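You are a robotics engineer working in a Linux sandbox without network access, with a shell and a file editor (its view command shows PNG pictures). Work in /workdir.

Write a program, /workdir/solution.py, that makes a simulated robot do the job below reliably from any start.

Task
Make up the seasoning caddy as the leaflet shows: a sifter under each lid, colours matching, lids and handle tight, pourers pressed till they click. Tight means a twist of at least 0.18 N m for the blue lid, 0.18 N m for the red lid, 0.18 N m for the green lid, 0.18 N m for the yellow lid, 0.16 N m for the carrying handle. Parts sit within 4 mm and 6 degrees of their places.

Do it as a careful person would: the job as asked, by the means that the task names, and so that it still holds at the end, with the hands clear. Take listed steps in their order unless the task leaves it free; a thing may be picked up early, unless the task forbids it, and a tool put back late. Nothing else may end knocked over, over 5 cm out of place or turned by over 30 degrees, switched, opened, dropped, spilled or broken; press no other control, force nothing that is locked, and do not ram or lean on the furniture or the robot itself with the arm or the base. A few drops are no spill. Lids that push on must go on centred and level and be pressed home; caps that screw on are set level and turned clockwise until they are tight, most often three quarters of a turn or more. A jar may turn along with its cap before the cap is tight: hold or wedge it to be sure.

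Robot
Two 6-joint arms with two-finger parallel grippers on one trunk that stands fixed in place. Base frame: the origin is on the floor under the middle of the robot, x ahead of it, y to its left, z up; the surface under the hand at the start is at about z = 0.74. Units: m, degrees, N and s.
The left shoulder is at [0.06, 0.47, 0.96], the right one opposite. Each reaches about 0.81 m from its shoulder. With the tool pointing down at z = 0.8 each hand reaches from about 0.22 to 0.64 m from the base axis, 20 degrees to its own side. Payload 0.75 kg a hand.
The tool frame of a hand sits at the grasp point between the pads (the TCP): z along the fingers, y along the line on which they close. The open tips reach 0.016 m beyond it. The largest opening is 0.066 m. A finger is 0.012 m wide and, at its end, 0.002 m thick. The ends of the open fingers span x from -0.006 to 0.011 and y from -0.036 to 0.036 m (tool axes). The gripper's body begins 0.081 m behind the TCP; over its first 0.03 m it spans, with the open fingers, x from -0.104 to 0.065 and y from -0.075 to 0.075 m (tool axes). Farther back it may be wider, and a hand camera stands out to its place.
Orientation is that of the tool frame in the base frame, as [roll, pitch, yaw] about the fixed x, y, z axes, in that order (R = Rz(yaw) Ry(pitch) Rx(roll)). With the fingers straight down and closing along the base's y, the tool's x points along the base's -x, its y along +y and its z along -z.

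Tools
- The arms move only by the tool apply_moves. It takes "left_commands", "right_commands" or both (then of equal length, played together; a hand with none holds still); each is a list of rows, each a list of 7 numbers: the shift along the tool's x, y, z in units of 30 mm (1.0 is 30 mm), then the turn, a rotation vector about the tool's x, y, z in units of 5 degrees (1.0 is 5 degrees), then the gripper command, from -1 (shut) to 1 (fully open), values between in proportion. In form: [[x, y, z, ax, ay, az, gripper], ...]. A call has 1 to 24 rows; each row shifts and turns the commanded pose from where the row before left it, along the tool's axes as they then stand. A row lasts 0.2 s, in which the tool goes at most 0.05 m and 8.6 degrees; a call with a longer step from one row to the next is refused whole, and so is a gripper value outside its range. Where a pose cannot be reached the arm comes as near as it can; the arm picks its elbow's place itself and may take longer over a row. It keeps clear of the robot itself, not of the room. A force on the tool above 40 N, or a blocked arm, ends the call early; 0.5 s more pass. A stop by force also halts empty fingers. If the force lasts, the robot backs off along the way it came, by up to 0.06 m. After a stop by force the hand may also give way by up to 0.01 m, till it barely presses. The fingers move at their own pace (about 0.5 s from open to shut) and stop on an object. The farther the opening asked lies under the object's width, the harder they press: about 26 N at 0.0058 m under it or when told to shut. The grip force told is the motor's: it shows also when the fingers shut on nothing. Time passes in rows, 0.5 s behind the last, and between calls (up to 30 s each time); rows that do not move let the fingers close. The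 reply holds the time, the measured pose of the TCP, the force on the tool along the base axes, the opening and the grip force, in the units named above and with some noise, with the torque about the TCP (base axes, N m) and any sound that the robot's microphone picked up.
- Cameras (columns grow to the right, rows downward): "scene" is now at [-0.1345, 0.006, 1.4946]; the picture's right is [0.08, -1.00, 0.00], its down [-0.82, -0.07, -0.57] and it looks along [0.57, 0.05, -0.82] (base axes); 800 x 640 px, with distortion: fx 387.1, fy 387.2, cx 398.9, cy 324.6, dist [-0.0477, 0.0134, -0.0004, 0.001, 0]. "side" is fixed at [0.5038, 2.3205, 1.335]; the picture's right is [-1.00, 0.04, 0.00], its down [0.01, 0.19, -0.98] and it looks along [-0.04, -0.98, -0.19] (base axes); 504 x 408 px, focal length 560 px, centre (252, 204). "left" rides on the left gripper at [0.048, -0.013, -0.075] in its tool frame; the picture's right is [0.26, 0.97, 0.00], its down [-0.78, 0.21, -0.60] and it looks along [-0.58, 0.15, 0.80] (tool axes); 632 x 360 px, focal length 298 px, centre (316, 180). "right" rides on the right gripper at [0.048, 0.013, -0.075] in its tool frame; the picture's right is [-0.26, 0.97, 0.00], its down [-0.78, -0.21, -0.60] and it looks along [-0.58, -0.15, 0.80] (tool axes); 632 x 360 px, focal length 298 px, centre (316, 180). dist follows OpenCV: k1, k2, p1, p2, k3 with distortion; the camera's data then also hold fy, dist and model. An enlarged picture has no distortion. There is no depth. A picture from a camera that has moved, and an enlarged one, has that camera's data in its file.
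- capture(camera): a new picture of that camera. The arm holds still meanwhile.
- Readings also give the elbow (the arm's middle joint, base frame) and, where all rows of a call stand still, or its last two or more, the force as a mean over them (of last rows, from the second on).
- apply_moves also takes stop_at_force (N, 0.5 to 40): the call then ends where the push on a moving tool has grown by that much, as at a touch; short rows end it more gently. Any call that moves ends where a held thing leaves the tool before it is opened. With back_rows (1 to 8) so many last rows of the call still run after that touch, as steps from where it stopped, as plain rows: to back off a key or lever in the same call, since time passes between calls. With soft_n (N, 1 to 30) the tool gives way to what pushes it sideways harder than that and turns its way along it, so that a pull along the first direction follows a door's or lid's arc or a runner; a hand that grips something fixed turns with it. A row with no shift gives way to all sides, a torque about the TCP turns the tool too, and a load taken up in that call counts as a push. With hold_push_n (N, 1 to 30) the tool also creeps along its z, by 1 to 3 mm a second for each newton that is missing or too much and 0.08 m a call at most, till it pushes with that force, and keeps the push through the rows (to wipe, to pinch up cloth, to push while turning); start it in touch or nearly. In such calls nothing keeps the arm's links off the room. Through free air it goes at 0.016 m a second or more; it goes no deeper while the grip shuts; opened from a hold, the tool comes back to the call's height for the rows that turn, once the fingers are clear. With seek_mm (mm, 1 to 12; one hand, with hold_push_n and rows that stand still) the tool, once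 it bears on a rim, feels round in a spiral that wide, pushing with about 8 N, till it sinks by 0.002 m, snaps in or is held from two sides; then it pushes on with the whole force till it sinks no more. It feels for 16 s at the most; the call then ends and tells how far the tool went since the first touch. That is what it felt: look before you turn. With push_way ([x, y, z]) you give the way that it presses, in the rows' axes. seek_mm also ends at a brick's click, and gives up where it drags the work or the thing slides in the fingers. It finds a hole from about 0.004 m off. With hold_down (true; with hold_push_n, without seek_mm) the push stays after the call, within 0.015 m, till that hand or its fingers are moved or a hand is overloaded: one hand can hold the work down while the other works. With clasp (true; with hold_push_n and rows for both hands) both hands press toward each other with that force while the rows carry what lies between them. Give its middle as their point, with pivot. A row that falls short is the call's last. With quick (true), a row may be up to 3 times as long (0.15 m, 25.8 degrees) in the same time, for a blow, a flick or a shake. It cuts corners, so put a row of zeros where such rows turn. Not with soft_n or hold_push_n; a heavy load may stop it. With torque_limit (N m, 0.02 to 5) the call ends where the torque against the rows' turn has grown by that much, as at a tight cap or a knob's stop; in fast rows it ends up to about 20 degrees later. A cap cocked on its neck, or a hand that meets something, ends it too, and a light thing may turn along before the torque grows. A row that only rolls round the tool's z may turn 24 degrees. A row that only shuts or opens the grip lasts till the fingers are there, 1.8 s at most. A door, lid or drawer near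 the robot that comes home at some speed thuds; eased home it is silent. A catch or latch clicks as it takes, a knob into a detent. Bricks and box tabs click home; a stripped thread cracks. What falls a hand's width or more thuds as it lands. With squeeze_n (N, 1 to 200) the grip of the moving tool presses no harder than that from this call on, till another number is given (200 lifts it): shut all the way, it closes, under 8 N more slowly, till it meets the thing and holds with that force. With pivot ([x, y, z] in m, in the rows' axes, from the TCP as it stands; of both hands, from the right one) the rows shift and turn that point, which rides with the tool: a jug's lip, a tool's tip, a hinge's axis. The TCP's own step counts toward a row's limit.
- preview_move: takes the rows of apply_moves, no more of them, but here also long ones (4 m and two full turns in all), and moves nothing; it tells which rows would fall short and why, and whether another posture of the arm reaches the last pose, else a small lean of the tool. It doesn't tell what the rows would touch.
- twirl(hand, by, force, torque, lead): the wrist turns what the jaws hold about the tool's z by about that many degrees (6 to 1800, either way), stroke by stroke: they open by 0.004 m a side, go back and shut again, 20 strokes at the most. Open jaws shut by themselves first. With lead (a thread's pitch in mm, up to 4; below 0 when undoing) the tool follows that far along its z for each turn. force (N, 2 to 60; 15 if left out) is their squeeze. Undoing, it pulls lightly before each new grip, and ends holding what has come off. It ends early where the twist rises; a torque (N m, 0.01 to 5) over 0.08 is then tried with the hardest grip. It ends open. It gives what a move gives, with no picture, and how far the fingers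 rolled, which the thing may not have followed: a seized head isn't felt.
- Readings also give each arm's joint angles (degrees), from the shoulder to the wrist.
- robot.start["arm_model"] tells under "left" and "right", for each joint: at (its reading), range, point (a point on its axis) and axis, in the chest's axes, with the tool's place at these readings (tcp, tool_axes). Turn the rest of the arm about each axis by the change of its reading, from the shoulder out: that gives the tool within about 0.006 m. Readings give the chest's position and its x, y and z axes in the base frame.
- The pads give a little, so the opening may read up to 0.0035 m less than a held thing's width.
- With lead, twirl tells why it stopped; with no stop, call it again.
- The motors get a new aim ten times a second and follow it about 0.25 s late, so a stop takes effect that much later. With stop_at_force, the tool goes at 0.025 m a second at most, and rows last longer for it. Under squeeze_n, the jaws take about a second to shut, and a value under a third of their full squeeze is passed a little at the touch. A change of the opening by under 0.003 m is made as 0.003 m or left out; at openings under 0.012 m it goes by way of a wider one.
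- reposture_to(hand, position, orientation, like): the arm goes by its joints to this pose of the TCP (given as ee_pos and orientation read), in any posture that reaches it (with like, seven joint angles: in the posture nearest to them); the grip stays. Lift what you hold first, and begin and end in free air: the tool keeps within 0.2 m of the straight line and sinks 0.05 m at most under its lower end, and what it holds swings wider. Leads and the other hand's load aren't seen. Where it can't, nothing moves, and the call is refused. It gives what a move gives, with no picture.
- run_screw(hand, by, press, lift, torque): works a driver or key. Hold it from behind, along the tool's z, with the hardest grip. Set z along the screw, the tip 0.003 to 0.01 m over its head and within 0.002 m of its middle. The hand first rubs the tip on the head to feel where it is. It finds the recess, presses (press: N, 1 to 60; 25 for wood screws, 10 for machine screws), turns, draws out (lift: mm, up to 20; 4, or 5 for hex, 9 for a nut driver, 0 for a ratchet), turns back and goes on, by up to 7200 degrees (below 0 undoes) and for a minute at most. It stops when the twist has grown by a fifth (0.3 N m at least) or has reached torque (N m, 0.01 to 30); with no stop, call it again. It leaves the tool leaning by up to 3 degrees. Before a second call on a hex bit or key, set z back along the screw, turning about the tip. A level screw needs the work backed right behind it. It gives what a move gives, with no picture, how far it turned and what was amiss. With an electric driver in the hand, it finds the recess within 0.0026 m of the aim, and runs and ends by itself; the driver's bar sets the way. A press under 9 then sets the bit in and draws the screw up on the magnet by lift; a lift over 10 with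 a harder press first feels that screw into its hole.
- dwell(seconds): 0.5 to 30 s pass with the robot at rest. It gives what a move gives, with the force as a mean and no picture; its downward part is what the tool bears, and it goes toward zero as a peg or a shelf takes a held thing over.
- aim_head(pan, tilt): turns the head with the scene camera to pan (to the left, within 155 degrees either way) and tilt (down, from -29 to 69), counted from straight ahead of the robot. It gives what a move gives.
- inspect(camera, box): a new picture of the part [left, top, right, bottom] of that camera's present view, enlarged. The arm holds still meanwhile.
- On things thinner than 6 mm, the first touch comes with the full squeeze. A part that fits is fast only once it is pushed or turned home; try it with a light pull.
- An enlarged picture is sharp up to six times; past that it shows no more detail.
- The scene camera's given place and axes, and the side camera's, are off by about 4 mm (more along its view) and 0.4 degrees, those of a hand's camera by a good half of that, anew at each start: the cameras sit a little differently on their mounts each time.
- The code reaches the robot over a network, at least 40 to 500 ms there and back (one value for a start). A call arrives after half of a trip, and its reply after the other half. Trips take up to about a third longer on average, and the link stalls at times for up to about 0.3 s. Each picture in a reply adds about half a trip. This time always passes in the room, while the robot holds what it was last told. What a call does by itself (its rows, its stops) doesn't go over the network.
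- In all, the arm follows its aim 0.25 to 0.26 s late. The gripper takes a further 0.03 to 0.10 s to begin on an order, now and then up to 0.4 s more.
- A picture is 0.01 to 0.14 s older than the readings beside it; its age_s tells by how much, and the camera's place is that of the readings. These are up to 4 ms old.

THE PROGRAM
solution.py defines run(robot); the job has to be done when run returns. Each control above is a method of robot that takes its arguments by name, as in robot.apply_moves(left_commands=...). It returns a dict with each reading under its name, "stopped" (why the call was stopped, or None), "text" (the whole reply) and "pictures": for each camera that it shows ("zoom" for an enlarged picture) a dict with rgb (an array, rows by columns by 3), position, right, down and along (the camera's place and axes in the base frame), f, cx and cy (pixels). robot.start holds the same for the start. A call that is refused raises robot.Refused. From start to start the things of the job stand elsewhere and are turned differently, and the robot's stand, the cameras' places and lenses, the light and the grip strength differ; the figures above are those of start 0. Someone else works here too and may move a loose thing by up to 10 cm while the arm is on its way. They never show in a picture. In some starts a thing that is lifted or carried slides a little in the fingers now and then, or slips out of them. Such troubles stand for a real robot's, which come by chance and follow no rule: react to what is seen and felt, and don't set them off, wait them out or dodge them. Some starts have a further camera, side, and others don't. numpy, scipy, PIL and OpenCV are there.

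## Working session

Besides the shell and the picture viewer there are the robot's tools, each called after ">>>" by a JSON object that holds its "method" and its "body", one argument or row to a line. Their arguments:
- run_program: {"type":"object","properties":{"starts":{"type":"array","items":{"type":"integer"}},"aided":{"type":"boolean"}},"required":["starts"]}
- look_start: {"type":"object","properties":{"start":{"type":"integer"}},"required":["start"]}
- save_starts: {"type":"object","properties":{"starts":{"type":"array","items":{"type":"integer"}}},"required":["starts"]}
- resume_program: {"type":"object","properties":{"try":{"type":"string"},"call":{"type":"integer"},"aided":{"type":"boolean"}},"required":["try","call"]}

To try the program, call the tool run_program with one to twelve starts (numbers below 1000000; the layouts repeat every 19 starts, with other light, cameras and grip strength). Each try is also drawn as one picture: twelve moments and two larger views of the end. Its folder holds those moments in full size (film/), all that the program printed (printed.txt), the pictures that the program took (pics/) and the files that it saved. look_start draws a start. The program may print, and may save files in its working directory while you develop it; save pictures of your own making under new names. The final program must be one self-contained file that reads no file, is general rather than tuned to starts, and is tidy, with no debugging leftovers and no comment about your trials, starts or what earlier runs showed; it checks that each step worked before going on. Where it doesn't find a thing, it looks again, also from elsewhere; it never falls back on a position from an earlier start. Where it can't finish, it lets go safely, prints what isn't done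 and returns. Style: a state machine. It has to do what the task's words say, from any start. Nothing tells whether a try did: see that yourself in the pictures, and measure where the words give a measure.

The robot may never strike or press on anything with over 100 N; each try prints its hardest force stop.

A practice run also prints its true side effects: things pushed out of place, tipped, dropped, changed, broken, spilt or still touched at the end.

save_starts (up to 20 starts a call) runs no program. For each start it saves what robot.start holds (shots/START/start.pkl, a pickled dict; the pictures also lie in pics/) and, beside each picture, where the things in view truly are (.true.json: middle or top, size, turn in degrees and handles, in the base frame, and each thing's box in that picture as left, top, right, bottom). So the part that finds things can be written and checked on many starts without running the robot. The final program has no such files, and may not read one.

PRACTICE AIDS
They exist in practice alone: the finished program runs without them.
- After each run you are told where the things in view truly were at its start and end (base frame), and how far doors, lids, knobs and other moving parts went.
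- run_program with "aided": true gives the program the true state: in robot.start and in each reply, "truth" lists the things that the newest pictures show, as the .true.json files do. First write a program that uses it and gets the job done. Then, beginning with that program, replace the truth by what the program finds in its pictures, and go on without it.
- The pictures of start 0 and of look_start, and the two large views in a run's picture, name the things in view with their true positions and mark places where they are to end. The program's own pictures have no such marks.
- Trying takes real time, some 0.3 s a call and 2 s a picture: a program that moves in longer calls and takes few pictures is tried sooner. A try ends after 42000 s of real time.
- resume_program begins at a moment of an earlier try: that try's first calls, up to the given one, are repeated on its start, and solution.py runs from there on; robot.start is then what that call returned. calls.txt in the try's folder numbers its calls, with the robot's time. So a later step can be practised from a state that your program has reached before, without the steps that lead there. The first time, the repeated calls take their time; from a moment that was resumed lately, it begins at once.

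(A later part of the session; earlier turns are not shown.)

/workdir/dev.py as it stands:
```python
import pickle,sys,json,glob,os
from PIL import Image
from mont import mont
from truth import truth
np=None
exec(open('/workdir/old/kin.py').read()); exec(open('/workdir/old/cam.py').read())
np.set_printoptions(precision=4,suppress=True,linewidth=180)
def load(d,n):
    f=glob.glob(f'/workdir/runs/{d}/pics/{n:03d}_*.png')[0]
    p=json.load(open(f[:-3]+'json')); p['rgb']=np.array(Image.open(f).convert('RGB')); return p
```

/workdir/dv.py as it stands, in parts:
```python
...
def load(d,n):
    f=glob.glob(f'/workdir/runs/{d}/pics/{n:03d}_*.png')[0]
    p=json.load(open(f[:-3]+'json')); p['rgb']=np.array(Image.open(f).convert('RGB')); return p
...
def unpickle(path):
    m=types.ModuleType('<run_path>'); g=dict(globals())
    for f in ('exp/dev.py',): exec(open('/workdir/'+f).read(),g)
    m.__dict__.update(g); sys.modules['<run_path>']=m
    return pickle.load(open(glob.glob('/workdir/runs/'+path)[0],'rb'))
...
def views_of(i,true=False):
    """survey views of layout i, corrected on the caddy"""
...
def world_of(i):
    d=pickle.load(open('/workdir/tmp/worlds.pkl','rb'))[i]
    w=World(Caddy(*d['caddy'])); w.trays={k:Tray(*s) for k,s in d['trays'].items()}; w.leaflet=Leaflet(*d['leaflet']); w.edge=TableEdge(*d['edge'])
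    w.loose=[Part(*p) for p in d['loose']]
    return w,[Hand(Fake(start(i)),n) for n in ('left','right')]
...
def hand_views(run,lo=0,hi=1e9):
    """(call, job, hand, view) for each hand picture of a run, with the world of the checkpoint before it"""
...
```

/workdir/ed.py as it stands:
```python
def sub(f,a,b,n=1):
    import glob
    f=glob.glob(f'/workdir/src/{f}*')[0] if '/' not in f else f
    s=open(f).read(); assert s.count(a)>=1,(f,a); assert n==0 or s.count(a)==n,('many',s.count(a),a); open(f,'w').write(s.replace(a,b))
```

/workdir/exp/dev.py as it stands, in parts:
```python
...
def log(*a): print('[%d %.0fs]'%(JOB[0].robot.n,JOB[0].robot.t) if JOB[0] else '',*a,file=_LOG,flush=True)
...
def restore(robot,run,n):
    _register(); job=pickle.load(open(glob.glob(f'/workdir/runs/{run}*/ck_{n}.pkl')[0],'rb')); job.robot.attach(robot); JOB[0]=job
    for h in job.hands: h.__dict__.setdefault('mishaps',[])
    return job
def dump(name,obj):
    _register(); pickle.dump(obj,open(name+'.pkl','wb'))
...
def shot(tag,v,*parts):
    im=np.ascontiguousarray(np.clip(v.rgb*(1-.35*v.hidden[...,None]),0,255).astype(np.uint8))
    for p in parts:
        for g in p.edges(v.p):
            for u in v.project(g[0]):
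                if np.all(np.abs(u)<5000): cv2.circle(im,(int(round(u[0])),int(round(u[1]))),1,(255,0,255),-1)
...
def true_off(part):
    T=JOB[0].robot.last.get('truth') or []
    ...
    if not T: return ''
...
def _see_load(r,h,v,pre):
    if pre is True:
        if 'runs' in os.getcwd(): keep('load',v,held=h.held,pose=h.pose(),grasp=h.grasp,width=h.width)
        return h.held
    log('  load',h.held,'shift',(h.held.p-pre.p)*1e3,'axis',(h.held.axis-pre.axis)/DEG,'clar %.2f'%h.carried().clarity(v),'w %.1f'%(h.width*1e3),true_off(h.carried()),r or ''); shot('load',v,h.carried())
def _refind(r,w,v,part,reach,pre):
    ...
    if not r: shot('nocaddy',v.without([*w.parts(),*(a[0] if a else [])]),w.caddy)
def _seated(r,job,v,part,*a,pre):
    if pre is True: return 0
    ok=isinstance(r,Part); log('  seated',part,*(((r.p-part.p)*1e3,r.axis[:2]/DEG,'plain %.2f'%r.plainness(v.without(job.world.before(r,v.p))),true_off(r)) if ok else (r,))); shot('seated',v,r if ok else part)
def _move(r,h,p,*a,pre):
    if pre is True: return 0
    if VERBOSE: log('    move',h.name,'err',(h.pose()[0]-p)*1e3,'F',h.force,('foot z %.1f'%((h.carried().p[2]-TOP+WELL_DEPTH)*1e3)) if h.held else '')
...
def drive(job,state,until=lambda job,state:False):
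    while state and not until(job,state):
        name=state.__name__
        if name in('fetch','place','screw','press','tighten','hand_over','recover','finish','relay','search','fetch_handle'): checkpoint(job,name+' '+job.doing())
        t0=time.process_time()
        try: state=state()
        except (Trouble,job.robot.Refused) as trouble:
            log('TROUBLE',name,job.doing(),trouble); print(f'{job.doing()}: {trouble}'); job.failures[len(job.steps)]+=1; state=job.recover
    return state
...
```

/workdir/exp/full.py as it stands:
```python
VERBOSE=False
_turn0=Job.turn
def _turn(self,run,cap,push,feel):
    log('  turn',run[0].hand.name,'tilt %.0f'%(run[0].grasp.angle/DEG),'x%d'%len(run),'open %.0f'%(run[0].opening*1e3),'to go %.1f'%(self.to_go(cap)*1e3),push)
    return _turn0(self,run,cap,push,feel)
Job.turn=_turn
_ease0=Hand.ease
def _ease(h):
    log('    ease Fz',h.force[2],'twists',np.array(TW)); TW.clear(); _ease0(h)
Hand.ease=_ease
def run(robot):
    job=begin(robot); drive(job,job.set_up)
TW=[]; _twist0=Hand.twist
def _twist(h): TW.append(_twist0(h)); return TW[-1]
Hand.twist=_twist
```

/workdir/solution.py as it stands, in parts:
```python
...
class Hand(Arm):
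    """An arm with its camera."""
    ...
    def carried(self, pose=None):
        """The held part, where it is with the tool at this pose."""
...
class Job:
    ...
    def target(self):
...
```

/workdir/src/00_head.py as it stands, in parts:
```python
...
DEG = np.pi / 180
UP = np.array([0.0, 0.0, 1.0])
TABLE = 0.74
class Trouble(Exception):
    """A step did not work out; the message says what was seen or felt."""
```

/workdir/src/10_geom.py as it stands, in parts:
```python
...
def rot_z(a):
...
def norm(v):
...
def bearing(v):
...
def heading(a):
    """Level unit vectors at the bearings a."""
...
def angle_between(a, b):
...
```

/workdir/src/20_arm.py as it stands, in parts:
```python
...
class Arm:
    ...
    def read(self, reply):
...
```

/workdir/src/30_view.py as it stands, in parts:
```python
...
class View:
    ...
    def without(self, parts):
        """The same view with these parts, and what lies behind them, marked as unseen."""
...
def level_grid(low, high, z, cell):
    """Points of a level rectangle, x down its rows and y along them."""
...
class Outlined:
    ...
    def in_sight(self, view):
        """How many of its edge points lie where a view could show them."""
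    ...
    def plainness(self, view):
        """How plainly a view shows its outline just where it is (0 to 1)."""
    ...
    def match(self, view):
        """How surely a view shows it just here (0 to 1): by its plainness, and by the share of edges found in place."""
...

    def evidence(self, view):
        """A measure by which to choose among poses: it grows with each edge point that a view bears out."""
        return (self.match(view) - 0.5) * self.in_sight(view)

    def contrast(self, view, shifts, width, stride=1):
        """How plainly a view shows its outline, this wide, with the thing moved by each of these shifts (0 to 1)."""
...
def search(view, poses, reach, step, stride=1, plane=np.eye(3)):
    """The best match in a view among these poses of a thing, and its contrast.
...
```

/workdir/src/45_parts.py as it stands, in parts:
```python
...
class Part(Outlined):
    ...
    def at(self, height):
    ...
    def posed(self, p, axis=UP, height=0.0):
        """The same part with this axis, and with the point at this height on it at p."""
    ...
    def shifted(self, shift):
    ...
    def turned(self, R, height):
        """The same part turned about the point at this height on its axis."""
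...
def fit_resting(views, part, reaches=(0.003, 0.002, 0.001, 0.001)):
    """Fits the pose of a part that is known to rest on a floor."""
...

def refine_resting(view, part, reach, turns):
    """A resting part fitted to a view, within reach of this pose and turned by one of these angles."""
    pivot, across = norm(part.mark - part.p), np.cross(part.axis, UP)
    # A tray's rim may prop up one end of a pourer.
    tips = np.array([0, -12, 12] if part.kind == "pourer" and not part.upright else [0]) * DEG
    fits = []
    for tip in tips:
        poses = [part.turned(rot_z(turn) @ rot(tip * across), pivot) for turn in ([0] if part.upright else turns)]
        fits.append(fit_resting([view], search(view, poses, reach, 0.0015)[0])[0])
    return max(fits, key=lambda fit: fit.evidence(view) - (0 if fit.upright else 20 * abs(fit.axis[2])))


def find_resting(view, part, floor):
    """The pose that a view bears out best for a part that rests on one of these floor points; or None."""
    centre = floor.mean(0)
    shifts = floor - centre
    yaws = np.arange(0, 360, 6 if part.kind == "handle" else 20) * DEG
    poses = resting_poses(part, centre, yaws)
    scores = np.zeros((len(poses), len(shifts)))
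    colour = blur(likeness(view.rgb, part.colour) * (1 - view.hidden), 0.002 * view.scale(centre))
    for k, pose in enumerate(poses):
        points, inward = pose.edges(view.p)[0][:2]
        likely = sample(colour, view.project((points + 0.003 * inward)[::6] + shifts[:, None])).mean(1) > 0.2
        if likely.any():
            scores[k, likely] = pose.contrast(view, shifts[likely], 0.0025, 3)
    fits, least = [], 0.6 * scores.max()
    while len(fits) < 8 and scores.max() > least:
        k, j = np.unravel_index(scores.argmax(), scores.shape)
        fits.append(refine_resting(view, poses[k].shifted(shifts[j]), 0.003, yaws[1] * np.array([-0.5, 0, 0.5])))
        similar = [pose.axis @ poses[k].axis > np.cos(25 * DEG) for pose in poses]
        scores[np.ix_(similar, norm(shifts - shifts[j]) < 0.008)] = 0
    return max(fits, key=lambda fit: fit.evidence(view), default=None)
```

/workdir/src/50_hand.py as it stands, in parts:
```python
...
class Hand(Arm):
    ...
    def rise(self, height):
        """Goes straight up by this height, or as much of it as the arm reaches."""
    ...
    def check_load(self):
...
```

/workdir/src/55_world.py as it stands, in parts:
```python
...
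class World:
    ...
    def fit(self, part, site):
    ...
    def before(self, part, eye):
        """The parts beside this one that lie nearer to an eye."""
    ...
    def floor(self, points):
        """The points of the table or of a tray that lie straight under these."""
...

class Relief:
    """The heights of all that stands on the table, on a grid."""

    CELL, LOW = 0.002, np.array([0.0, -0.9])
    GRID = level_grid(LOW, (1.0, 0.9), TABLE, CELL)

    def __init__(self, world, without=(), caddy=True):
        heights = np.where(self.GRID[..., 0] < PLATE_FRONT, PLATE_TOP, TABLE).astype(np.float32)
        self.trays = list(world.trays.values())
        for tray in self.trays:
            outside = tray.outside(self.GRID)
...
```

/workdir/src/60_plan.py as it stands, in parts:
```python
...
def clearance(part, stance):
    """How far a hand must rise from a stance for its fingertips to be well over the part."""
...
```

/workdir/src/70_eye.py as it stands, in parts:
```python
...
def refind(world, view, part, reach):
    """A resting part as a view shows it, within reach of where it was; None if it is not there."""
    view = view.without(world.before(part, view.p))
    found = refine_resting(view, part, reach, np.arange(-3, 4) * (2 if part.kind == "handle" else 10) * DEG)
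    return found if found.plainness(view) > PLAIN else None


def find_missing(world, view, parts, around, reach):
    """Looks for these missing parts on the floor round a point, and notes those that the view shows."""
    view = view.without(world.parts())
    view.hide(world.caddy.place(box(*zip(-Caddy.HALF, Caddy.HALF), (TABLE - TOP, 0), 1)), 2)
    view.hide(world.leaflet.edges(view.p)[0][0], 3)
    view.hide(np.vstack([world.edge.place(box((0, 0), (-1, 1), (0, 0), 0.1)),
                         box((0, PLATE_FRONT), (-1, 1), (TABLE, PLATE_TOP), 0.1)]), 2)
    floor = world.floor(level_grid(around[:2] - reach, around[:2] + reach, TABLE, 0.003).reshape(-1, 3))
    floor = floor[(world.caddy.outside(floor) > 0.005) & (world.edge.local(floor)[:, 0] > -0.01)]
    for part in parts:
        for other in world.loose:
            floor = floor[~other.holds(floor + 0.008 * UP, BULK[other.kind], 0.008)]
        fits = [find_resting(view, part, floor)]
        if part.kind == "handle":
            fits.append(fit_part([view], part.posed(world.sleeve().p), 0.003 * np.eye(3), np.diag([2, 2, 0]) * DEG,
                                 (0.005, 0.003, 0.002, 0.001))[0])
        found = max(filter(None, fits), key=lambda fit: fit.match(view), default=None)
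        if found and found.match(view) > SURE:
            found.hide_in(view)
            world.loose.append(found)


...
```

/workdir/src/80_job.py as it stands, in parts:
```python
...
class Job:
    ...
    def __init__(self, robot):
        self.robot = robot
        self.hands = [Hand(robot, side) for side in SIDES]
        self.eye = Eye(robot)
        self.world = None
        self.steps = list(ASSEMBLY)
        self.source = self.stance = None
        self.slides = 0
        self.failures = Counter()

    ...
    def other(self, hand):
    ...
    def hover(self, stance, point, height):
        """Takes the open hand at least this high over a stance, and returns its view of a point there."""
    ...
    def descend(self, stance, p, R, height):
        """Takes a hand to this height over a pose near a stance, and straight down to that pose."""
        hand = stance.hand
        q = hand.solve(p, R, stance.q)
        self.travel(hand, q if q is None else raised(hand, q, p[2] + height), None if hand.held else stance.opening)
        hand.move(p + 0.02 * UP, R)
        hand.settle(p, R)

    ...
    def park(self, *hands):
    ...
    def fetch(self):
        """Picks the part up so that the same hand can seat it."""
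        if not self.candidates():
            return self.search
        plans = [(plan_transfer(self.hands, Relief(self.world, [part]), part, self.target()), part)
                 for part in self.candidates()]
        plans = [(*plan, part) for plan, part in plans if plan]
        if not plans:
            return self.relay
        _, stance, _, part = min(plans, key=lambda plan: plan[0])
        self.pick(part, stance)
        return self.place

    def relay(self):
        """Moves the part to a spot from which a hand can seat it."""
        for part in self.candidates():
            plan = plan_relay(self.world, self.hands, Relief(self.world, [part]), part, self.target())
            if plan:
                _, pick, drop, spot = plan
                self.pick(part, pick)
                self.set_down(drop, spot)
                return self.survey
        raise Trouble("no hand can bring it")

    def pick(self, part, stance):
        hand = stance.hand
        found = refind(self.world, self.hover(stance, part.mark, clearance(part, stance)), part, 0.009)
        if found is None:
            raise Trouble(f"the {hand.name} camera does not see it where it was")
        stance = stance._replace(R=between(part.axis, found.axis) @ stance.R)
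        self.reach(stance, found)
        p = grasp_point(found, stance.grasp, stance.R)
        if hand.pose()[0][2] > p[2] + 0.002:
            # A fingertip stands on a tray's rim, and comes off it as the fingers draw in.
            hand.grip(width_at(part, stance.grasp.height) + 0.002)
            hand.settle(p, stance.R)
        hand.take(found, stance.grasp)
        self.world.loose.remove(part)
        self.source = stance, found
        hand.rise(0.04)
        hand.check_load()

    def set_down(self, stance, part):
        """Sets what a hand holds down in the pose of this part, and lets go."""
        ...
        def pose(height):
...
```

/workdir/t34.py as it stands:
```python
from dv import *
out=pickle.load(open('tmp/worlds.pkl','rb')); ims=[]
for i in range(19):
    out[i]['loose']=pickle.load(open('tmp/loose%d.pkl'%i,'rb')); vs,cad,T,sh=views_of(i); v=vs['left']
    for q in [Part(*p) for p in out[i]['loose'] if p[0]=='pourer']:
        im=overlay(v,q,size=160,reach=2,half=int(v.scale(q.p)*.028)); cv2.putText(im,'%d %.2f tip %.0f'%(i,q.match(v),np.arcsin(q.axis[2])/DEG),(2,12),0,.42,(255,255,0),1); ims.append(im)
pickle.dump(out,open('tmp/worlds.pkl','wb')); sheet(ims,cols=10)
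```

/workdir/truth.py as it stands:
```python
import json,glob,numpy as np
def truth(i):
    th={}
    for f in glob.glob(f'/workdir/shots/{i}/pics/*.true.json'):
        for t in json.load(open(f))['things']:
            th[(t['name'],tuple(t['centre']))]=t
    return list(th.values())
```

View /workdir/tmp/a.png

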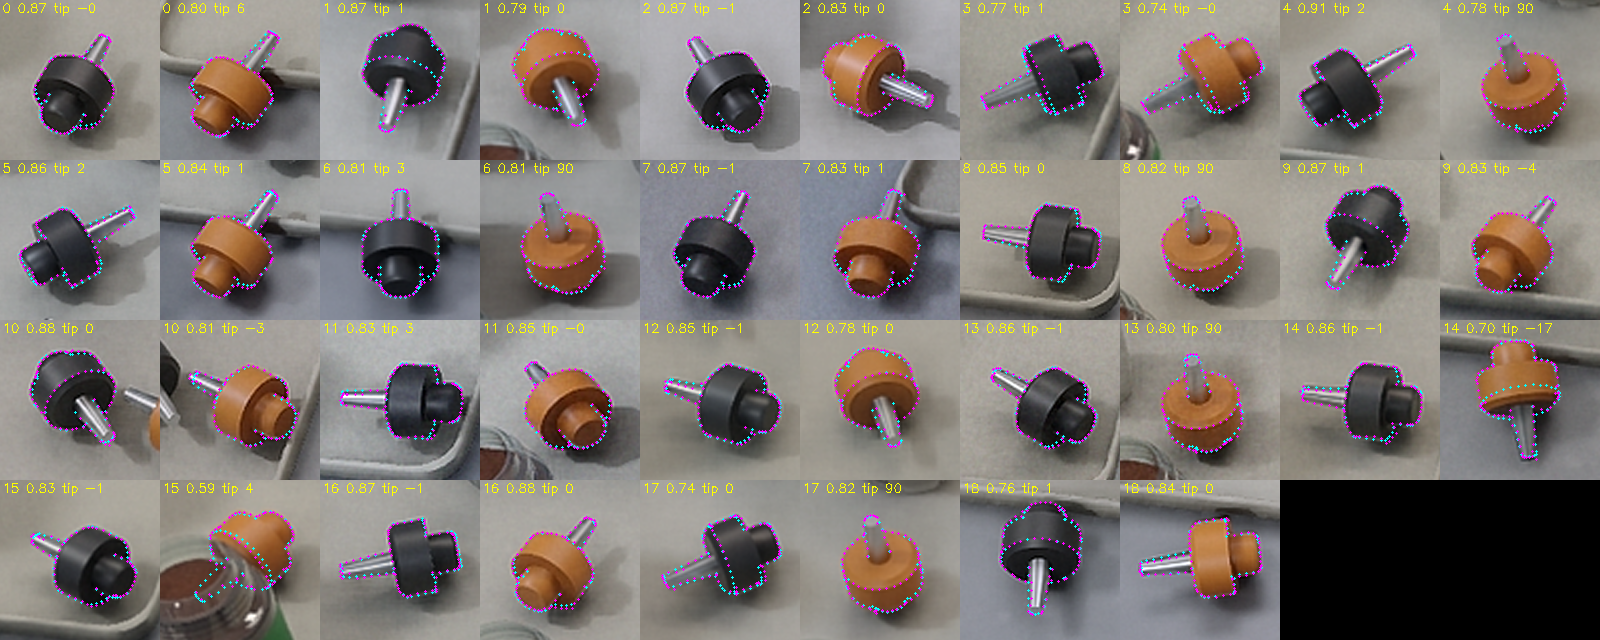

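```bash
cd /workdir && python3 - <<'E'
from ed import sub
sub('45','''[0, -12, 12]''','''[0, -12, 12, -24, 24]''')
sub('45','''SURE = 0.58
''','''# The match from which a part counts as found; grey ones have more look-alikes.
SURE = {"jar": 0.55, "cruet": 0.56, "lid": 0.55, "handle": 0.55, "holder": 0.62, "pourer": 0.66, "sifter": 0.7}
''')
sub('70','found.match(view) > SURE:','found.match(view) > SURE[part.kind]:')
E
cat > t37.py <<'E'
from dv import *
for run in sys.argv[1:]:
    L=open(glob.glob(f'runs/{run}*')[0]+'/dev.log').read().split('\n'); calls={int(l[1:].split()[0]):l for l in L if '  refind' in l}; S={}
    for n,w,H,v in hand_views(run):
        if n in calls:
            ps=[p for p in w.loose if ' %s '%p in calls[n]]; p=min(ps,key=lambda p:norm(p.mark-H.pose()[0]))
            v2=v.without(w.before(p,v.p)); f=refine_resting(v2,p,.009,np.arange(-3,4)*(2 if p.kind=='handle' else 10)*DEG)
            g=refine_resting(v2,p.shifted(np.array([.0,.055,0])),.009,[0])
            S.setdefault(p.kind,[]).append('%.2f/%.2f'%(f.match(v2),f.plainness(v2))+('!' if 'NONE' in calls[n] else '')+(' tip%.0f'%(np.arcsin(f.axis[2])/DEG) if p.kind=='pourer' else ''))
    print(run,S)
E
python3 t37.py 044_start38 044_start39 > tmp/o1 & python3 t37.py 044_start42 044_start47 043 > tmp/o2; wait; cat tmp/o1 tmp/o2; python3 t30.py "[14,6,12,13]" | cut -c1-100; python3 - <<'E'
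import pickle,numpy as np
for i in (14,6,12,13): print(i,[round(np.degrees(np.arcsin(p[3][2]))) for p in pickle.load(open('/workdir/tmp/loose%d.pkl'%i,'rb')) if p[0]=='pourer'])
E
```

```text
044_start38 {'jar': ['0.58/0.66', '0.63/0.70', '0.72/0.74', '0.84/0.91'], 'sifter': ['0.86/0.89', '0.90/0.94', '0.91/0.94', '0.96/1.00'], 'lid': ['0.71/0.62', '0.79/0.73', '0.80/0.74']}
044_start39 {'jar': ['0.63/0.72', '0.58/0.62', '0.61/0.68', '0.00/0.01!', '0.86/0.91'], 'sifter': ['0.89/0.91', '0.91/0.94', '0.90/0.96', '0.90/0.91'], 'lid': ['0.77/0.72', '0.82/0.77', '0.82/0.78', '0.86/0.80'], 'cruet': ['0.42/0.43', '0.72/0.83'], 'pourer': ['0.80/0.79 tip-1', '0.73/0.75 tip0'], 'holder': ['0.77/0.75'], 'handle': ['0.73/0.77']}
044_start42 {'jar': ['0.29/0.37!', '0.27/0.47!', '0.58/0.65', '0.68/0.78', '0.32/0.49', '0.56/0.65', '0.40/0.50', '0.77/0.83'], 'sifter': ['0.92/0.93', '0.85/0.87', '0.87/0.86', '0.84/0.86', '0.89/0.90'], 'lid': ['0.71/0.67', '0.82/0.77', '0.79/0.72!', '0.77/0.72!', '0.72/0.75', '0.83/0.78']}
044_start47 {'jar': ['0.62/0.70', '0.53/0.48', '0.75/0.75', '0.83/0.89'], 'sifter': ['0.88/0.89', '0.88/0.96', '0.90/0.91', '0.91/0.94']}
043 {'handle': ['0.87/0.83']}
14 missing []  | low ja 0.76 cr 0.71 po 0.71 ho 0.80 si 0.89 li 0.82 ha 0.89 | false si 0.49 ho 0.43
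6 missing []  | low ja 0.75 cr 0.67 po 0.81 ho 0.80 si 0.90 li 0.82 ha 0.73 | false si 0.58 ho 0.42 
12 missing []  | low ja 0.75 cr 0.75 po 0.78 ho 0.73 si 0.88 li 0.76 ha 0.83 | false si 0.53 ho 0.40
13 missing []  | low ja 0.78 cr 0.75 po 0.79 ho 0.85 si 0.87 li 0.82 ha 0.77 | false si 0.55 ho 0.53
14 [30, -27]
6 [3, 90]
12 [-1, 0]
13 [-1, 90]
```

```bash
cd /workdir && cat > t36.py <<'E'
from dv import *
UPS={(4,1),(6,1),(8,1),(13,1),(17,1)}; D=[]
for i in range(19):
    vs,cad,T,sh=views_of(i); w,hs=world_of(i)
    for j,p in enumerate([p for p in w.loose if p.kind=='pourer']):
        v=vs['left'].without([o for o in w.before(p,vs['left'].p) if o.kind!='pourer']); pt=w.floor(p.at(.015)); y=bearing(p.axis); R=[]
        if (i,j) in UPS: y=bearing(p.p-v.p)
        for flip in (0,np.pi):
            for tip in (0,-28,31,-13,13):
                poses=[p.posed(pt+.0129*UP*(1+.08*(abs(tip)>20)),heading(a)*np.cos(tip*DEG)+np.sin(tip*DEG)*UP,.015) for a in y+flip+np.arange(-20,21,10)*DEG]
                f=fit_resting([v],search(v,poses,.009,.0015)[0])[0]; R.append((f.match(v),f.in_sight(v),np.arcsin(f.axis[2])/DEG,angle_between(f.axis,p.axis if (i,j)!=(14,1) else heading(y)*.88-.47*UP)/DEG))
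        f=fit_resting([v],search(v,[p.posed(pt)],.012,.0015)[0])[0]; R.append((f.match(v),f.in_sight(v),90,angle_between(f.axis,p.axis)/DEG))
        D.append((i,j,np.array(R)))
pickle.dump(D,open('tmp/pour.pkl','wb'))
for base in (.4,.5,.6,.7):
    for pen in (0,10,20,40):
        M=[]
        for i,j,R in D:
            s=(R[:,0]-base)*R[:,1]-pen*np.abs(np.sin(R[:,2]*DEG))*(R[:,2]<89); ok=R[:,3]<8
            M.append((s[ok].max()-s[~ok].max() if ok.any() else -99,i,j))
        print(base,pen,[(round(m,1),i,j) for m,i,j in sorted(M)[:5]])
E
python3 t36.py 2>&1 | sed 's/np.float64//g'
```

```text
0.4 0 [((-5.7), 11, 0), ((-5.3), 13, 0), ((-1.8), 14, 0), ((-0.6), 12, 0), ((0.1), 5, 1)]
0.4 10 [((-0.4), 11, 0), ((1.0), 13, 0), ((1.5), 10, 1), ((2.2), 14, 1), ((3.0), 7, 1)]
0.4 20 [((0.7), 14, 1), ((2.1), 10, 1), ((3.6), 15, 0), ((4.2), 7, 1), ((4.5), 12, 1)]
0.4 40 [((-2.3), 14, 1), ((3.2), 10, 1), ((4.1), 15, 0), ((6.7), 7, 1), ((7.5), 12, 1)]
0.5 0 [((-4.2), 11, 0), ((-3.5), 13, 0), ((-0.3), 14, 0), ((1.4), 5, 1), ((1.5), 12, 0)]
0.5 10 [((1.1), 11, 0), ((1.8), 14, 1), ((2.7), 14, 0), ((2.7), 10, 1), ((2.9), 13, 0)]
0.5 20 [((0.3), 14, 1), ((3.3), 10, 1), ((4.5), 14, 0), ((4.6), 12, 1), ((5.0), 7, 1)]
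0.5 40 [((-2.7), 14, 1), ((4.4), 10, 1), ((6.2), 15, 0), ((7.5), 7, 1), ((7.6), 12, 1)]
0.6 0 [((-2.7), 11, 0), ((-1.6), 13, 0), ((0.3), 14, 0), ((1.7), 12, 1), ((1.8), 17, 0)]
0.6 10 [((1.4), 14, 1), ((2.1), 14, 0), ((2.6), 11, 0), ((3.2), 12, 1), ((3.5), 3, 1)]
0.6 20 [((-0.1), 14, 1), ((3.9), 14, 0), ((4.5), 10, 1), ((4.7), 12, 1), ((5.0), 3, 1)]
0.6 40 [((-3.1), 14, 1), ((5.6), 10, 1), ((7.6), 14, 0), ((7.7), 15, 0), ((7.7), 12, 1)]
0.7 0 [((-1.2), 11, 0), ((-0.3), 14, 0), ((0.3), 13, 0), ((0.6), 3, 1), ((0.9), 17, 0)]
0.7 10 [((1.0), 14, 1), ((1.5), 14, 0), ((2.2), 3, 1), ((3.0), 17, 0), ((3.3), 12, 1)]
0.7 20 [((-0.5), 14, 1), ((3.3), 14, 0), ((3.7), 3, 1), ((4.2), 4, 1), ((4.8), 12, 1)]
0.7 40 [((-3.5), 14, 1), ((5.8), 4, 1), ((6.8), 10, 1), ((6.8), 3, 1), ((7.0), 14, 0)]
```

```bash
cd /workdir && python3 - <<'E'
from ed import sub
s=open('src/45_parts.py').read(); i=s.index('def refine_resting'); j=s.index('def find_resting')
s=s[:i]+'''def refine_resting(view, part, reach, turns):
    """A resting part fitted to a view, within reach of this pose and, if it lies, turned by one of these angles."""
    starts, fits = [part], []
    if part.kind == "pourer" and not part.upright:
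        # A pourer may rest tipped onto its spout or its plug, or be propped up by a tray's rim.
        starts = [part.posed(part.at(0.015), heading(bearing(part.axis)) + np.tan(tip * DEG) * UP, 0.015)
                  for tip in (0, -13, 13, -28, 31)]
    for start in starts:
        poses = [start] if start.upright else [start.turned(rot_z(turn), norm(start.mark - start.p)) for turn in turns]
        fits.append(fit_resting([view], search(view, poses, reach, 0.0015)[0])[0])
    return likeliest(view, fits)


def likeliest(view, poses):
    """Of some resting poses of a part, the one for which a view bears out most edges; a tipped one needs more."""
    def evidence(pose):
        return (pose.match(view) - 0.55) * pose.in_sight(view) - (0 if pose.upright else 15 * abs(pose.axis[2]))
    return max(filter(None, poses), key=evidence, default=None)


'''+s[j:]
open('src/45_parts.py','w').write(s)
sub('45','''    return max(fits, key=lambda fit: fit.evidence(view), default=None)''','''    return likeliest(view, fits)''')
sub('30','''    def evidence(self, view):
        """A measure by which to choose among poses: it grows with each edge point that a view bears out."""
        return (self.match(view) - 0.5) * self.in_sight(view)

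''','')
sub('70','''    found = refine_resting(view, part, reach, np.arange(-3, 4) * (2 if part.kind == "handle" else 10) * DEG)
''','''    found = refine_resting(view, part, reach, np.arange(-3, 4) * (2 if part.kind == "handle" else 10) * DEG)
    if part.kind == "pourer":
        # From one side a standing pourer looks much like a lying one, so each view judges that anew.
        found = likeliest(view, [found, find_resting(view, part, world.floor_round(part.mark, 0.018))])
''')
sub('70','''    floor = world.floor(level_grid(around[:2] - reach, around[:2] + reach, TABLE, 0.003).reshape(-1, 3))
''','''    floor = world.floor_round(around, reach)
''')
sub('70','''        found = max(filter(None, fits), key=lambda fit: fit.match(view), default=None)
''','''        found = likeliest(view, fits)
''')
sub('55','''

class Relief:''','''
    def floor_round(self, point, reach):
        return self.floor(level_grid(point[:2] - reach, point[:2] + reach, TABLE, 0.003).reshape(-1, 3))


class Relief:''')
sub('80','''        self.pick(part, stance)
        return self.place
''','''        return self.place if self.pick(part, stance) else self.fetch
''')
sub('80','''                self.pick(part, pick)
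                self.set_down''','''                if not self.pick(part, pick):
                    return self.fetch
                self.set_down''')
sub('80','''        hand = stance.hand
        found = refind(self.world, self.hover(stance, part.mark, clearance(part, stance)), part, 0.009)
        if found is None:
            raise Trouble(f"the {hand.name} camera does not see it where it was")
''','''        """Takes a part up. False if, seen from near by, it lies so differently that it needs a new plan."""
        hand = stance.hand
        self.park(self.other(hand))
        view = self.hover(stance, part.mark, clearance(part, stance))
        self.world.loose.remove(part)
        found = refind(self.world, view, part, 0.009)
        if found is None:
            raise Trouble(f"the {hand.name} camera does not see it where it was")
        if angle_between(part.axis, found.axis) > 8 * DEG and part is not self.seen_near:
            self.world.loose.append(found)
            self.seen_near = found
            return False
''')
sub('80','''        self.world.loose.remove(part)
        self.source = stance, found
        hand.rise(0.04)
        hand.check_load()
''','''        self.source = stance, found
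        hand.rise(0.04)
        hand.check_load()
        return True
''')
sub('80','self.source = self.stance = None','self.source = self.stance = self.seen_near = None')
E
sed -i 's/f=refine_resting(v2,p,.009,np.arange(-3,4)\*(2 if p.kind==.handle. else 10)\*DEG)/f=refind(w,v,p,.009) or p/; /g=refine_resting/d' t37.py
(timeout 570 python3 t30.py "range(0,19,2)" > tmp/o1 2>&1 & timeout 570 python3 t30.py "range(1,19,2)" > tmp/o2 2>&1; wait; cat tmp/o1 tmp/o2 | cut -c1-90| grep -v "missing \[\]  |"); python3 t34.py; python3 - <<'E'
import pickle,numpy as np
print([(i,*[round(np.degrees(np.arcsin(p[3][2]))) for p in pickle.load(open('/workdir/tmp/loose%d.pkl'%i,'rb')) if p[0]=='pourer']) for i in range(19)])
E
python3 t37.py 044_start39
```

```text
[(0, 0, 4), (1, 1, 0), (2, -1, 0), (3, 1, 0), (4, 2, 90), (5, 2, 1), (6, 3, 90), (7, -1, 1), (8, 0, 90), (9, 1, -4), (10, 0, -3), (11, 0, 0), (12, -1, 0), (13, -1, 90), (14, -1, -27), (15, -1, 4), (16, -1, 0), (17, 0, 90), (18, 1, 0)]
044_start39 {'jar': ['0.63/0.72', '0.58/0.62', '0.61/0.68', '0.00/0.00!', '0.86/0.91'], 'sifter': ['0.89/0.91', '0.91/0.94', '0.90/0.96', '0.90/0.91'], 'lid': ['0.77/0.72', '0.82/0.77', '0.82/0.78', '0.86/0.80'], 'cruet': ['0.42/0.43', '0.72/0.83'], 'pourer': ['0.81/0.81 tip-1', '0.74/0.74 tip-0'], 'holder': ['0.77/0.75'], 'handle': ['0.73/0.77']}
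```

```bash
cd /workdir && (timeout 570 python3 t8.py "range(0,19,2)" "('pourer','handle')" > tmp/o1 2>&1 & timeout 570 python3 t8.py "range(1,19,2)" "('pourer','handle')" > tmp/o2 2>&1; wait; cat tmp/o1 tmp/o2)
```

```text
0 pb:l75/2>0 po:l55/3>0 hs:r-70/0>0 13s
2 pb:l45/1>0 po:l55/1>0 hs:r-70/1>0 15s
4 pb:l45/1>0 po:l30/0>0 hs:RELAY r120/3 5 16s
6 pb:l55/3>0 po:l30/0>0 hs:r-70/1>0 14s
8 pb:l45/1>0 po:l30/0>0 hs:r-70/0>0 15s
10 pb:l55/4>0 po:l45/1>0 hs:RELAY r105/1 3 16s
12 pb:l55/2>0 po:l45/1>0 hs:RELAY r105/3 4 15s
14 pb:l45/1>0 po:l90/4>1 hs:r-70/1>0 13s
16 pb:l45/1>0 po:l65/2>0 hs:r-70/0>1 14s
18 pb:l90/3>1 po:l45/2>0 hs:r-70/0>0 15s
1 pb:l45/2>0 po:l45/1>0 hs:r-70/0>0 14s
3 pb:l45/2>0 po:l45/1>0 hs:r-70/1>0 15s
5 pb:l55/2>0 po:l55/2>0 hs:RELAY r90/0 2 17s
7 pb:l55/1>0 po:l45/1>0 hs:r-70/0>0 14s
9 sy:r30/15>1! pb:l45/2>0 po:l55/2>0 hs:r-70/0>0 14s
11 pb:l45/1>0 po:l45/0>0 hs:RELAY r90/4 6 16s
13 pb:l65/3>0 po:l30/0>0 hs:r-70/0>0 14s
15 pb:l55/2>0 po:l45/2>0 hs:r-70/0>0 13s
17 pb:l45/2>0 po:l30/0>0 hs:RELAY r90/0 2 17s
```

```bash
cd /workdir && python3 - <<'E'
s=open('exp/dev.py').read()
i=s.index('def _seated('); j=s.index('def _move(')
s=s[:i]+'''LASTVIEW=[None]
_look0=Hand.look
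def _look(h): LASTVIEW[0]=_look0(h); return LASTVIEW[0]
Hand.look=_look
def _seated(r,job,st,pre):
    if pre is True: return 0
    part=job.target(); v=LASTVIEW[0]; ok=isinstance(r,Part)
    log('  seated',part,st.hand.name[0]+'%.0f'%(st.grasp.angle/DEG),*(((r.p-part.p)*1e3,r.axis[:2]/DEG,'plain %.2f'%r.plainness(v.without(job.world.before(r,v.p))),true_off(r)) if ok else (r,))); shot('seated',v,r if ok else part)
'''+s[j:]
s=s.replace("'w %.1f'%(h.width*1e3),true_off(h.carried()),r or '')","'w %.1f'%(h.width*1e3),'ang %.0f'%(h.grasp.angle/DEG),true_off(h.carried()),'' if r is True else r)")
s=s.replace("('fetch','place','screw','press','tighten','hand_over','recover','finish','relay','search','fetch_handle')","('fetch','place','screw','press','tighten','recover','finish','relay','search')")
s=s.replace("    for h in job.hands: h.__dict__.setdefault('mishaps',[])\n","")
open('exp/dev.py','w').write(s)
E
python3 build.py exp/dev.py exp/full.py && python3 -m pyflakes solution.py 2>&1 | head; cp -r src old/src_045
```

```text
python3.13: No module named pyflakes
```

>>> {"method": "run_program", "body": {
  "starts": [61,66,52,50],
  "aided": true
}}

```text
start 61: the program ran to its end; ended at 601 s after 329 calls; force stops 0; side effects: none; picture: runs/045_start61/film.png
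truly, at the start (base frame, m): bamboo caddy middle [0.447, 0.159, 0.761], turned -161.0 degrees; salt jar middle [0.47, 0.352, 0.779], turned -64.0 degrees; sifter middle [0.398, -0.101, 0.749], turned -90.0 degrees; chilli jar middle [0.398, 0.525, 0.779], turned -90.0 degrees; sifter middle [0.398, -0.167, 0.749], turned -90.0 degrees; pepper jar middle [0.413, 0.453, 0.779], turned -60.0 degrees; sifter middle [0.327, -0.303, 0.745], turned -53.0 degrees; cumin jar middle [0.324, 0.475, 0.775], turned -115.0 degrees; sifter middle [0.398, -0.299, 0.749], turned -90.0 degrees; soy cruet middle [0.562, 0.449, 0.796], turned 101.0 degrees; vinegar cruet middle [0.666, 0.524, 0.792], turned 48.0 degrees; toothpick holder middle [0.553, 0.372, 0.774], turned -30.0 degrees; blue lid middle [0.488, -0.115, 0.755], turned -90.0 degrees; red lid middle [0.595, -0.196, 0.755], turned 49.0 degrees; green lid middle [0.488, -0.285, 0.755], turned -90.0 degrees; yellow lid middle [0.468, -0.212, 0.755], turned 28.0 degrees
truly, at the end (base frame, m): bamboo caddy middle [0.389, 0.072, 0.761], turned -6.0 degrees; salt jar middle [0.278, 0.045, 0.787], turned -91.0 degrees; sifter middle [0.351, 0.037, 0.821], turned -70.0 degrees; chilli jar middle [0.35, 0.037, 0.787], turned -101.0 degrees; sifter middle [0.278, 0.045, 0.821], turned -69.0 degrees; pepper jar middle [0.422, 0.031, 0.787], turned -139.0 degrees; sifter middle [0.494, 0.023, 0.821], turned 16.0 degrees; cumin jar middle [0.494, 0.023, 0.787], turned 155.0 degrees; sifter middle [0.422, 0.032, 0.821], turned -140.0 degrees; soy cruet middle [0.562, 0.449, 0.796], turned 101.0 degrees; vinegar cruet middle [0.666, 0.524, 0.792], turned 48.0 degrees; toothpick holder middle [0.553, 0.372, 0.774], turned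 -31.0 degrees; blue lid middle [0.278, 0.045, 0.824], turned -46.0 degrees; red lid middle [0.595, -0.196, 0.755], turned 49.0 degrees; green lid middle [0.488, -0.285, 0.755], turned -90.0 degrees; yellow lid middle [0.468, -0.212, 0.755], turned 28.0 degrees
blue jar: done
red jar: done
green jar: done
yellow jar: done
sifter on the blue jar: done
sifter on the red jar: done
sifter on the green jar: done
sifter on the yellow jar: done
blue lid: the right hand cannot reach
blue lid: no free way for the right hand
blue lid: no free way for the right hand
blue lid: no free way for the right hand
blue lid: no free way for the right hand
blue lid: no free way for the right hand
blue lid: no free way for the right hand
blue lid: no free way for the right hand
blue lid: no free way for the right hand
Not done: blue lid, red lid, green lid, yellow lid, black cruet, orange cruet, black pourer, orange pourer, holder, handle

start 66: the program ran to its end; ended at 2150 s after 1096 calls; force stops 0; side effects: none; picture: runs/045_start66/film.png
truly, at the start (base frame, m): bamboo caddy middle [0.508, -0.017, 0.761], turned 170.0 degrees; salt jar middle [0.499, 0.193, 0.779], turned 25.0 degrees; sifter middle [0.42, -0.454, 0.749], turned -119.0 degrees; chilli jar middle [0.522, 0.391, 0.779], turned -170.0 degrees; sifter middle [0.444, -0.258, 0.749], turned -105.0 degrees; pepper jar middle [0.369, 0.409, 0.775], turned 174.0 degrees; sifter middle [0.42, -0.376, 0.749], turned 101.0 degrees; cumin jar middle [0.516, 0.309, 0.779], turned 140.0 degrees; sifter middle [0.599, -0.36, 0.749], turned -86.0 degrees; soy cruet middle [0.641, 0.298, 0.796], turned -33.0 degrees; vinegar cruet middle [0.628, 0.375, 0.796], turned -90.0 degrees; toothpick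 holder middle [0.642, 0.223, 0.774], turned -162.0 degrees; blue lid middle [0.538, -0.265, 0.755], turned -90.0 degrees; red lid middle [0.623, -0.435, 0.755], turned -90.0 degrees; green lid middle [0.538, -0.435, 0.755], turned -90.0 degrees; yellow lid middle [0.538, -0.35, 0.755], turned -90.0 degrees
truly, at the end (base frame, m): bamboo caddy middle [0.426, 0.068, 0.761], turned -2.0 degrees; salt jar middle [0.318, 0.035, 0.787], turned 92.0 degrees; sifter middle [0.533, 0.027, 0.821], turned -108.0 degrees; chilli jar middle [0.39, 0.032, 0.787], turned -22.0 degrees; sifter middle [0.318, 0.035, 0.821], turned -11.0 degrees; pepper jar middle [0.461, 0.028, 0.787], turned -148.0 degrees; sifter middle [0.389, 0.033, 0.821], turned -29.0 degrees; cumin jar middle [0.533, 0.027, 0.787], turned -40.0 degrees; sifter middle [0.46, 0.028, 0.821], turned -31.0 degrees; soy cruet middle [0.319, 0.11, 0.804], turned -77.0 degrees; vinegar cruet middle [0.534, 0.102, 0.804], turned -120.0 degrees; toothpick holder middle [0.478, 0.105, 0.782], turned 178.0 degrees; blue lid middle [0.318, 0.035, 0.818], turned 95.0 degrees; red lid middle [0.39, 0.032, 0.818], turned 79.0 degrees; green lid middle [0.461, 0.028, 0.818], turned 25.0 degrees; yellow lid middle [0.533, 0.027, 0.818], turned 156.0 degrees
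blue jar: done
red jar: done
green jar: done
yellow jar: done
sifter on the blue jar: done
sifter on the red jar: done
sifter on the green jar: done
sifter on the yellow jar: done
blue lid: done
red lid: done
green lid: done
yellow lid: done
black cruet: done
orange cruet: done
black pourer: done
orange pourer: done
holder: done
handle: done
The caddy is made up.

start 52: the program ran to its end; ended at 2380 s after 1194 calls; force stops 0; side effects: none; picture: runs/045_start52/film.png
truly, at the start (base frame, m): bamboo caddy middle [0.486, 0.067, 0.761], turned -90.0 degrees; salt jar middle [0.516, 0.36, 0.779], turned 77.0 degrees; sifter middle [0.578, -0.184, 0.749], turned 111.0 degrees; chilli jar middle [0.427, 0.488, 0.779], turned 31.0 degrees; sifter middle [0.448, -0.217, 0.749], turned -90.0 degrees; pepper jar middle [0.448, 0.39, 0.779], turned -90.0 degrees; sifter middle [0.442, -0.336, 0.749], turned -165.0 degrees; cumin jar middle [0.542, 0.436, 0.779], turned -2.0 degrees; sifter middle [0.378, -0.331, 0.745], turned -15.0 degrees; soy cruet middle [0.628, 0.39, 0.796], turned -90.0 degrees; vinegar cruet middle [0.613, 0.475, 0.796], turned -163.0 degrees; toothpick holder middle [0.602, 0.324, 0.774], turned 114.0 degrees; blue lid middle [0.508, -0.152, 0.755], turned 12.0 degrees; red lid middle [0.621, -0.29, 0.755], turned -176.0 degrees; green lid middle [0.538, -0.335, 0.755], turned -90.0 degrees; yellow lid middle [0.538, -0.25, 0.755], turned -90.0 degrees
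truly, at the end (base frame, m): bamboo caddy middle [0.434, 0.069, 0.761], turned -9.0 degrees; salt jar middle [0.32, 0.049, 0.787], turned 111.0 degrees; chilli jar middle [0.393, 0.039, 0.787], turned 44.0 degrees; pepper jar middle [0.463, 0.025, 0.787], turned -71.0 degrees; cumin jar middle [0.535, 0.015, 0.787], turned -45.0 degrees; soy cruet middle [0.333, 0.125, 0.804], turned -130.0 degrees; vinegar cruet middle [0.545, 0.09, 0.804], turned 157.0 degrees; toothpick holder middle [0.49, 0.1, 0.782], turned 93.0 degrees; blue lid middle [0.32, 0.049, 0.818], turned 87.0 degrees; red lid middle [0.393, 0.039, 0.818], turned -53.0 degrees; green lid middle [0.463, 0.025, 0.818], turned -24.0 degrees; yellow lid middle [0.535, 0.015, 0.818], turned -37.0 degrees; black pourer middle [0.333, 0.125, 0.867], turned -146.0 degrees; orange pourer middle [0.545, 0.09, 0.867], turned 115.0 degrees; carrying handle middle [0.427, 0.101, 0.841], turned -99.0 degrees
blue jar: done
red jar: done
green jar: done
yellow jar: done
sifter on the blue jar: done
sifter on the red jar: done
sifter on the green jar: done
sifter on the yellow jar: done
blue lid: done
red lid: done
green lid: done
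yellow lid: the hands cannot both reach it
yellow lid: done
black cruet: done
orange cruet: done
black pourer: done
orange pourer: done
holder: done
handle: done
The caddy is made up.

start 50: the program ran to its end; ended at 2241 s after 1113 calls; force stops 0; side effects: none; picture: runs/045_start50/film.png
truly, at the start (base frame, m): bamboo caddy middle [0.503, 0.072, 0.761], turned -36.0 degrees; salt jar middle [0.528, 0.29, 0.779], turned -92.0 degrees; sifter middle [0.444, -0.221, 0.749], turned 41.0 degrees; chilli jar middle [0.431, 0.476, 0.779], turned 83.0 degrees; sifter middle [0.635, -0.272, 0.749], turned 149.0 degrees; pepper jar middle [0.44, 0.404, 0.779], turned 0.0 degrees; sifter middle [0.448, -0.283, 0.749], turned -90.0 degrees; cumin jar middle [0.512, 0.464, 0.779], turned -55.0 degrees; sifter middle [0.378, -0.178, 0.745], turned -49.0 degrees; soy cruet middle [0.616, 0.339, 0.796], turned -144.0 degrees; vinegar cruet middle [0.607, 0.451, 0.796], turned -24.0 degrees; toothpick holder middle [0.595, 0.274, 0.774], turned -166.0 degrees; blue lid middle [0.544, -0.222, 0.755], turned 149.0 degrees; red lid middle [0.626, -0.35, 0.755], turned -61.0 degrees; green lid middle [0.425, -0.351, 0.755], turned 70.0 degrees; yellow lid middle [0.513, -0.307, 0.755], turned 129.0 degrees
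truly, at the end (base frame, m): bamboo caddy middle [0.433, 0.08, 0.761], turned -5.0 degrees; salt jar middle [0.322, 0.051, 0.787], turned -37.0 degrees; chilli jar middle [0.395, 0.044, 0.787], turned -164.0 degrees; pepper jar middle [0.467, 0.039, 0.787], turned 70.0 degrees; cumin jar middle [0.539, 0.035, 0.787], turned 90.0 degrees; soy cruet middle [0.328, 0.128, 0.804], turned 175.0 degrees; vinegar cruet middle [0.544, 0.11, 0.804], turned -64.0 degrees; toothpick holder middle [0.487, 0.115, 0.782], turned 174.0 degrees; blue lid middle [0.322, 0.051, 0.818], turned -95.0 degrees; red lid middle [0.395, 0.044, 0.818], turned 41.0 degrees; green lid middle [0.467, 0.039, 0.818], turned -97.0 degrees; yellow lid middle [0.539, 0.035, 0.818], turned 22.0 degrees; black pourer middle [0.328, 0.128, 0.867], turned -171.0 degrees; orange pourer middle [0.544, 0.11, 0.867], turned -145.0 degrees; carrying handle middle [0.424, 0.111, 0.841], turned 68.0 degrees
blue jar: done
red jar: done
green jar: done
yellow jar: done
sifter on the blue jar: done
sifter on the red jar: done
sifter on the green jar: done
sifter on the yellow jar: done
blue lid: done
red lid: done
green lid: done
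yellow lid: done
black cruet: done
orange cruet: done
black pourer: done
orange pourer: done
holder: done
handle: done
The caddy is made up.
```

```bash
cd /workdir && tail -32 runs/045_start61/dev.log | cut -c1-200; for s in 66 52 50; do echo == $s; grep "caddy scene\|TROUBLE\|TEXT" runs/045_start$s/dev.log | awk '{k=$0; sub(/^[^]]*\]/,"",k)} {print}' | cut -c1-130 | awk 'NR<5 || /TROUBLE/ || /TEXT/ || NR%4==0'; done
```

```text
[283 543s]   load blue lid shift [-0.22 -0.33 -0.58] axis [ 0.66 -0.62  0.01] clar 0.64 w 45.4 ang 0 TRUE-est [-4.9 -5.9 -0.6] tilt 1/1 True
[285 545s]   load blue lid shift [-0.17  0.15  0.24] axis [ 0.23 -0.42  0.01] clar 0.65 w 45.4 ang 0 TRUE-est [-4.9 -4.9 -0.5] tilt 1/1 True
[291 552s]   load blue lid shift [ 2.88 -0.23 -1.05] axis [-18.01   1.59   2.46] clar 0.76 w 45.6 ang 0 TRUE-est [-5.4 -6.   0.5] tilt 19/18 False
[298 560s]   load blue lid shift [ 0.95 -0.28 -0.11] axis [-8.18  1.06  3.22] clar 0.76 w 45.4 ang 0 TRUE-est [-5.4 -5.7  0.8] tilt 10/9 False
[306 569s]   load blue lid shift [ 1.8   0.26 -2.31] axis [-12.57  -0.23   8.25] clar 0.73 w 45.2 ang 0 TRUE-est [-5.6 -4.8  0.1] tilt 15/14 False
[306 569s] TROUBLE place blue lid the right hand cannot reach
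[306 569s] checkpoint recover blue lid
[307 570s]     ease Fz 2.8 twists []
[309 572s] TROUBLE recover blue lid no free way for the right hand
[309 572s] checkpoint recover blue lid
[310 574s]     ease Fz -5.0 twists []
[312 576s] TROUBLE recover blue lid no free way for the right hand
[312 576s] checkpoint recover blue lid
[313 577s]     ease Fz -6.1 twists []
[315 579s] TROUBLE recover blue lid no free way for the right hand
[315 579s] checkpoint recover blue lid
[316 580s]     ease Fz -5.3 twists []
[318 582s] TROUBLE recover blue lid no free way for the right hand
[318 582s] checkpoint recover blue lid
[318 582s]     ease Fz -5.5 twists []
[320 584s] TROUBLE recover blue lid no free way for the right hand
[320 584s] checkpoint recover blue lid
[320 584s]     ease Fz -7.0 twists []
[322 587s] TROUBLE recover blue lid no free way for the right hand
[322 587s] checkpoint recover blue lid
[322 587s]     ease Fz -9.2 twists []
[323 588s] TROUBLE recover blue lid no free way for the right hand
[323 588s] checkpoint recover blue lid
[323 588s]     ease Fz -9.3 twists []
[324 589s] TROUBLE recover blue lid no free way for the right hand
[324 589s] checkpoint recover blue lid
[326 597s]     ease Fz 2.6 twists []
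== 66
[10 7s]   caddy scene True [-0.01 -0.    0.02] [505.04 -22.48 169.89]
[51 120s]   caddy scene True [ 0.    0.01 -0.01] [505.04 -22.47 169.88]
[66 161s]   caddy scene True [-2.29 -0.75  2.37] [492.75 -33.23  82.25]
[82 204s]   caddy scene True [0.18 3.13 0.57] [422.92  59.9   -2.18]
[175 386s]   caddy scene True [-0.21 -0.03 -0.03] [422.89  59.8   -2.21]
[281 564s]   caddy scene True [-0.57 -0.13  0.09] [422.9   59.8   -2.21]
[789 1610s]   caddy scene True [0.14 0.58 0.34] [422.95  62.76  -2.1 ]
[873 1776s] TEXT ['heard: snap']
[882 1788s]   caddy scene True [-0.32 -0.64 -0.18] [422.92  62.72  -2.09]
[915 1848s] TEXT ['heard: snap']
== 52
[10 8s]   caddy scene True [-0.01  0.02  0.  ] [488.22  70.1  269.09]
[50 119s]   caddy scene True [-0. -0.  0.] [488.22  70.1  269.09]
[69 165s]   caddy scene True [ 2.16 -5.43 -6.34] [430.37  74.67 347.75]
[85 205s]   caddy scene True [-0.4   0.12 -2.14] [429.98  74.78 350.61]
[231 457s]   caddy scene True [-0.47 -0.1  -0.19] [433.68  72.15 350.25]
[336 658s]   caddy scene True [-0.67 -0.19  0.02] [433.68  72.16 350.25]
[814 1662s] TROUBLE tighten yellow lid the hands cannot both reach it
[951 1931s]   caddy scene True [-0.08  0.01  0.  ] [435.37  72.67 350.24]
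[979 1994s] TEXT ['heard: snap']
[1020 2071s] TEXT ['heard: snap']
[1029 2085s]   caddy scene True [-0.01  0.   -0.  ] [435.36  72.68 350.24]
== 50
[10 7s]   caddy scene True [-0.08 -0.02 -0.  ] [504.42  72.28 323.8 ]
[51 118s]   caddy scene True [ 0.  0. -0.] [504.42  72.28 323.8 ]
[69 162s]   caddy scene True [12.29 -6.91 -2.67] [446.72  75.38 351.13]
[85 200s]   caddy scene True [ 7.78  4.4  -0.99] [434.5   79.77 355.14]
[177 389s]   caddy scene True [-0.18  0.18 -0.08] [434.5   79.77 355.1 ]
[281 570s]   caddy scene True [ 0.34 -0.11 -0.15] [434.5   79.75 355.09]
[791 1634s]   caddy scene True [-0.15  0.74  0.27] [435.08  80.93 355.24]
[874 1817s] TEXT ['heard: snap']
[883 1829s]   caddy scene True [ 0.12 -0.38  0.  ] [435.03  80.84 355.29]
[913 1890s] TEXT ['heard: snap']
[967 1984s]   caddy scene True [-0.01  0.    0.  ] [434.91  79.8  355.31]
```

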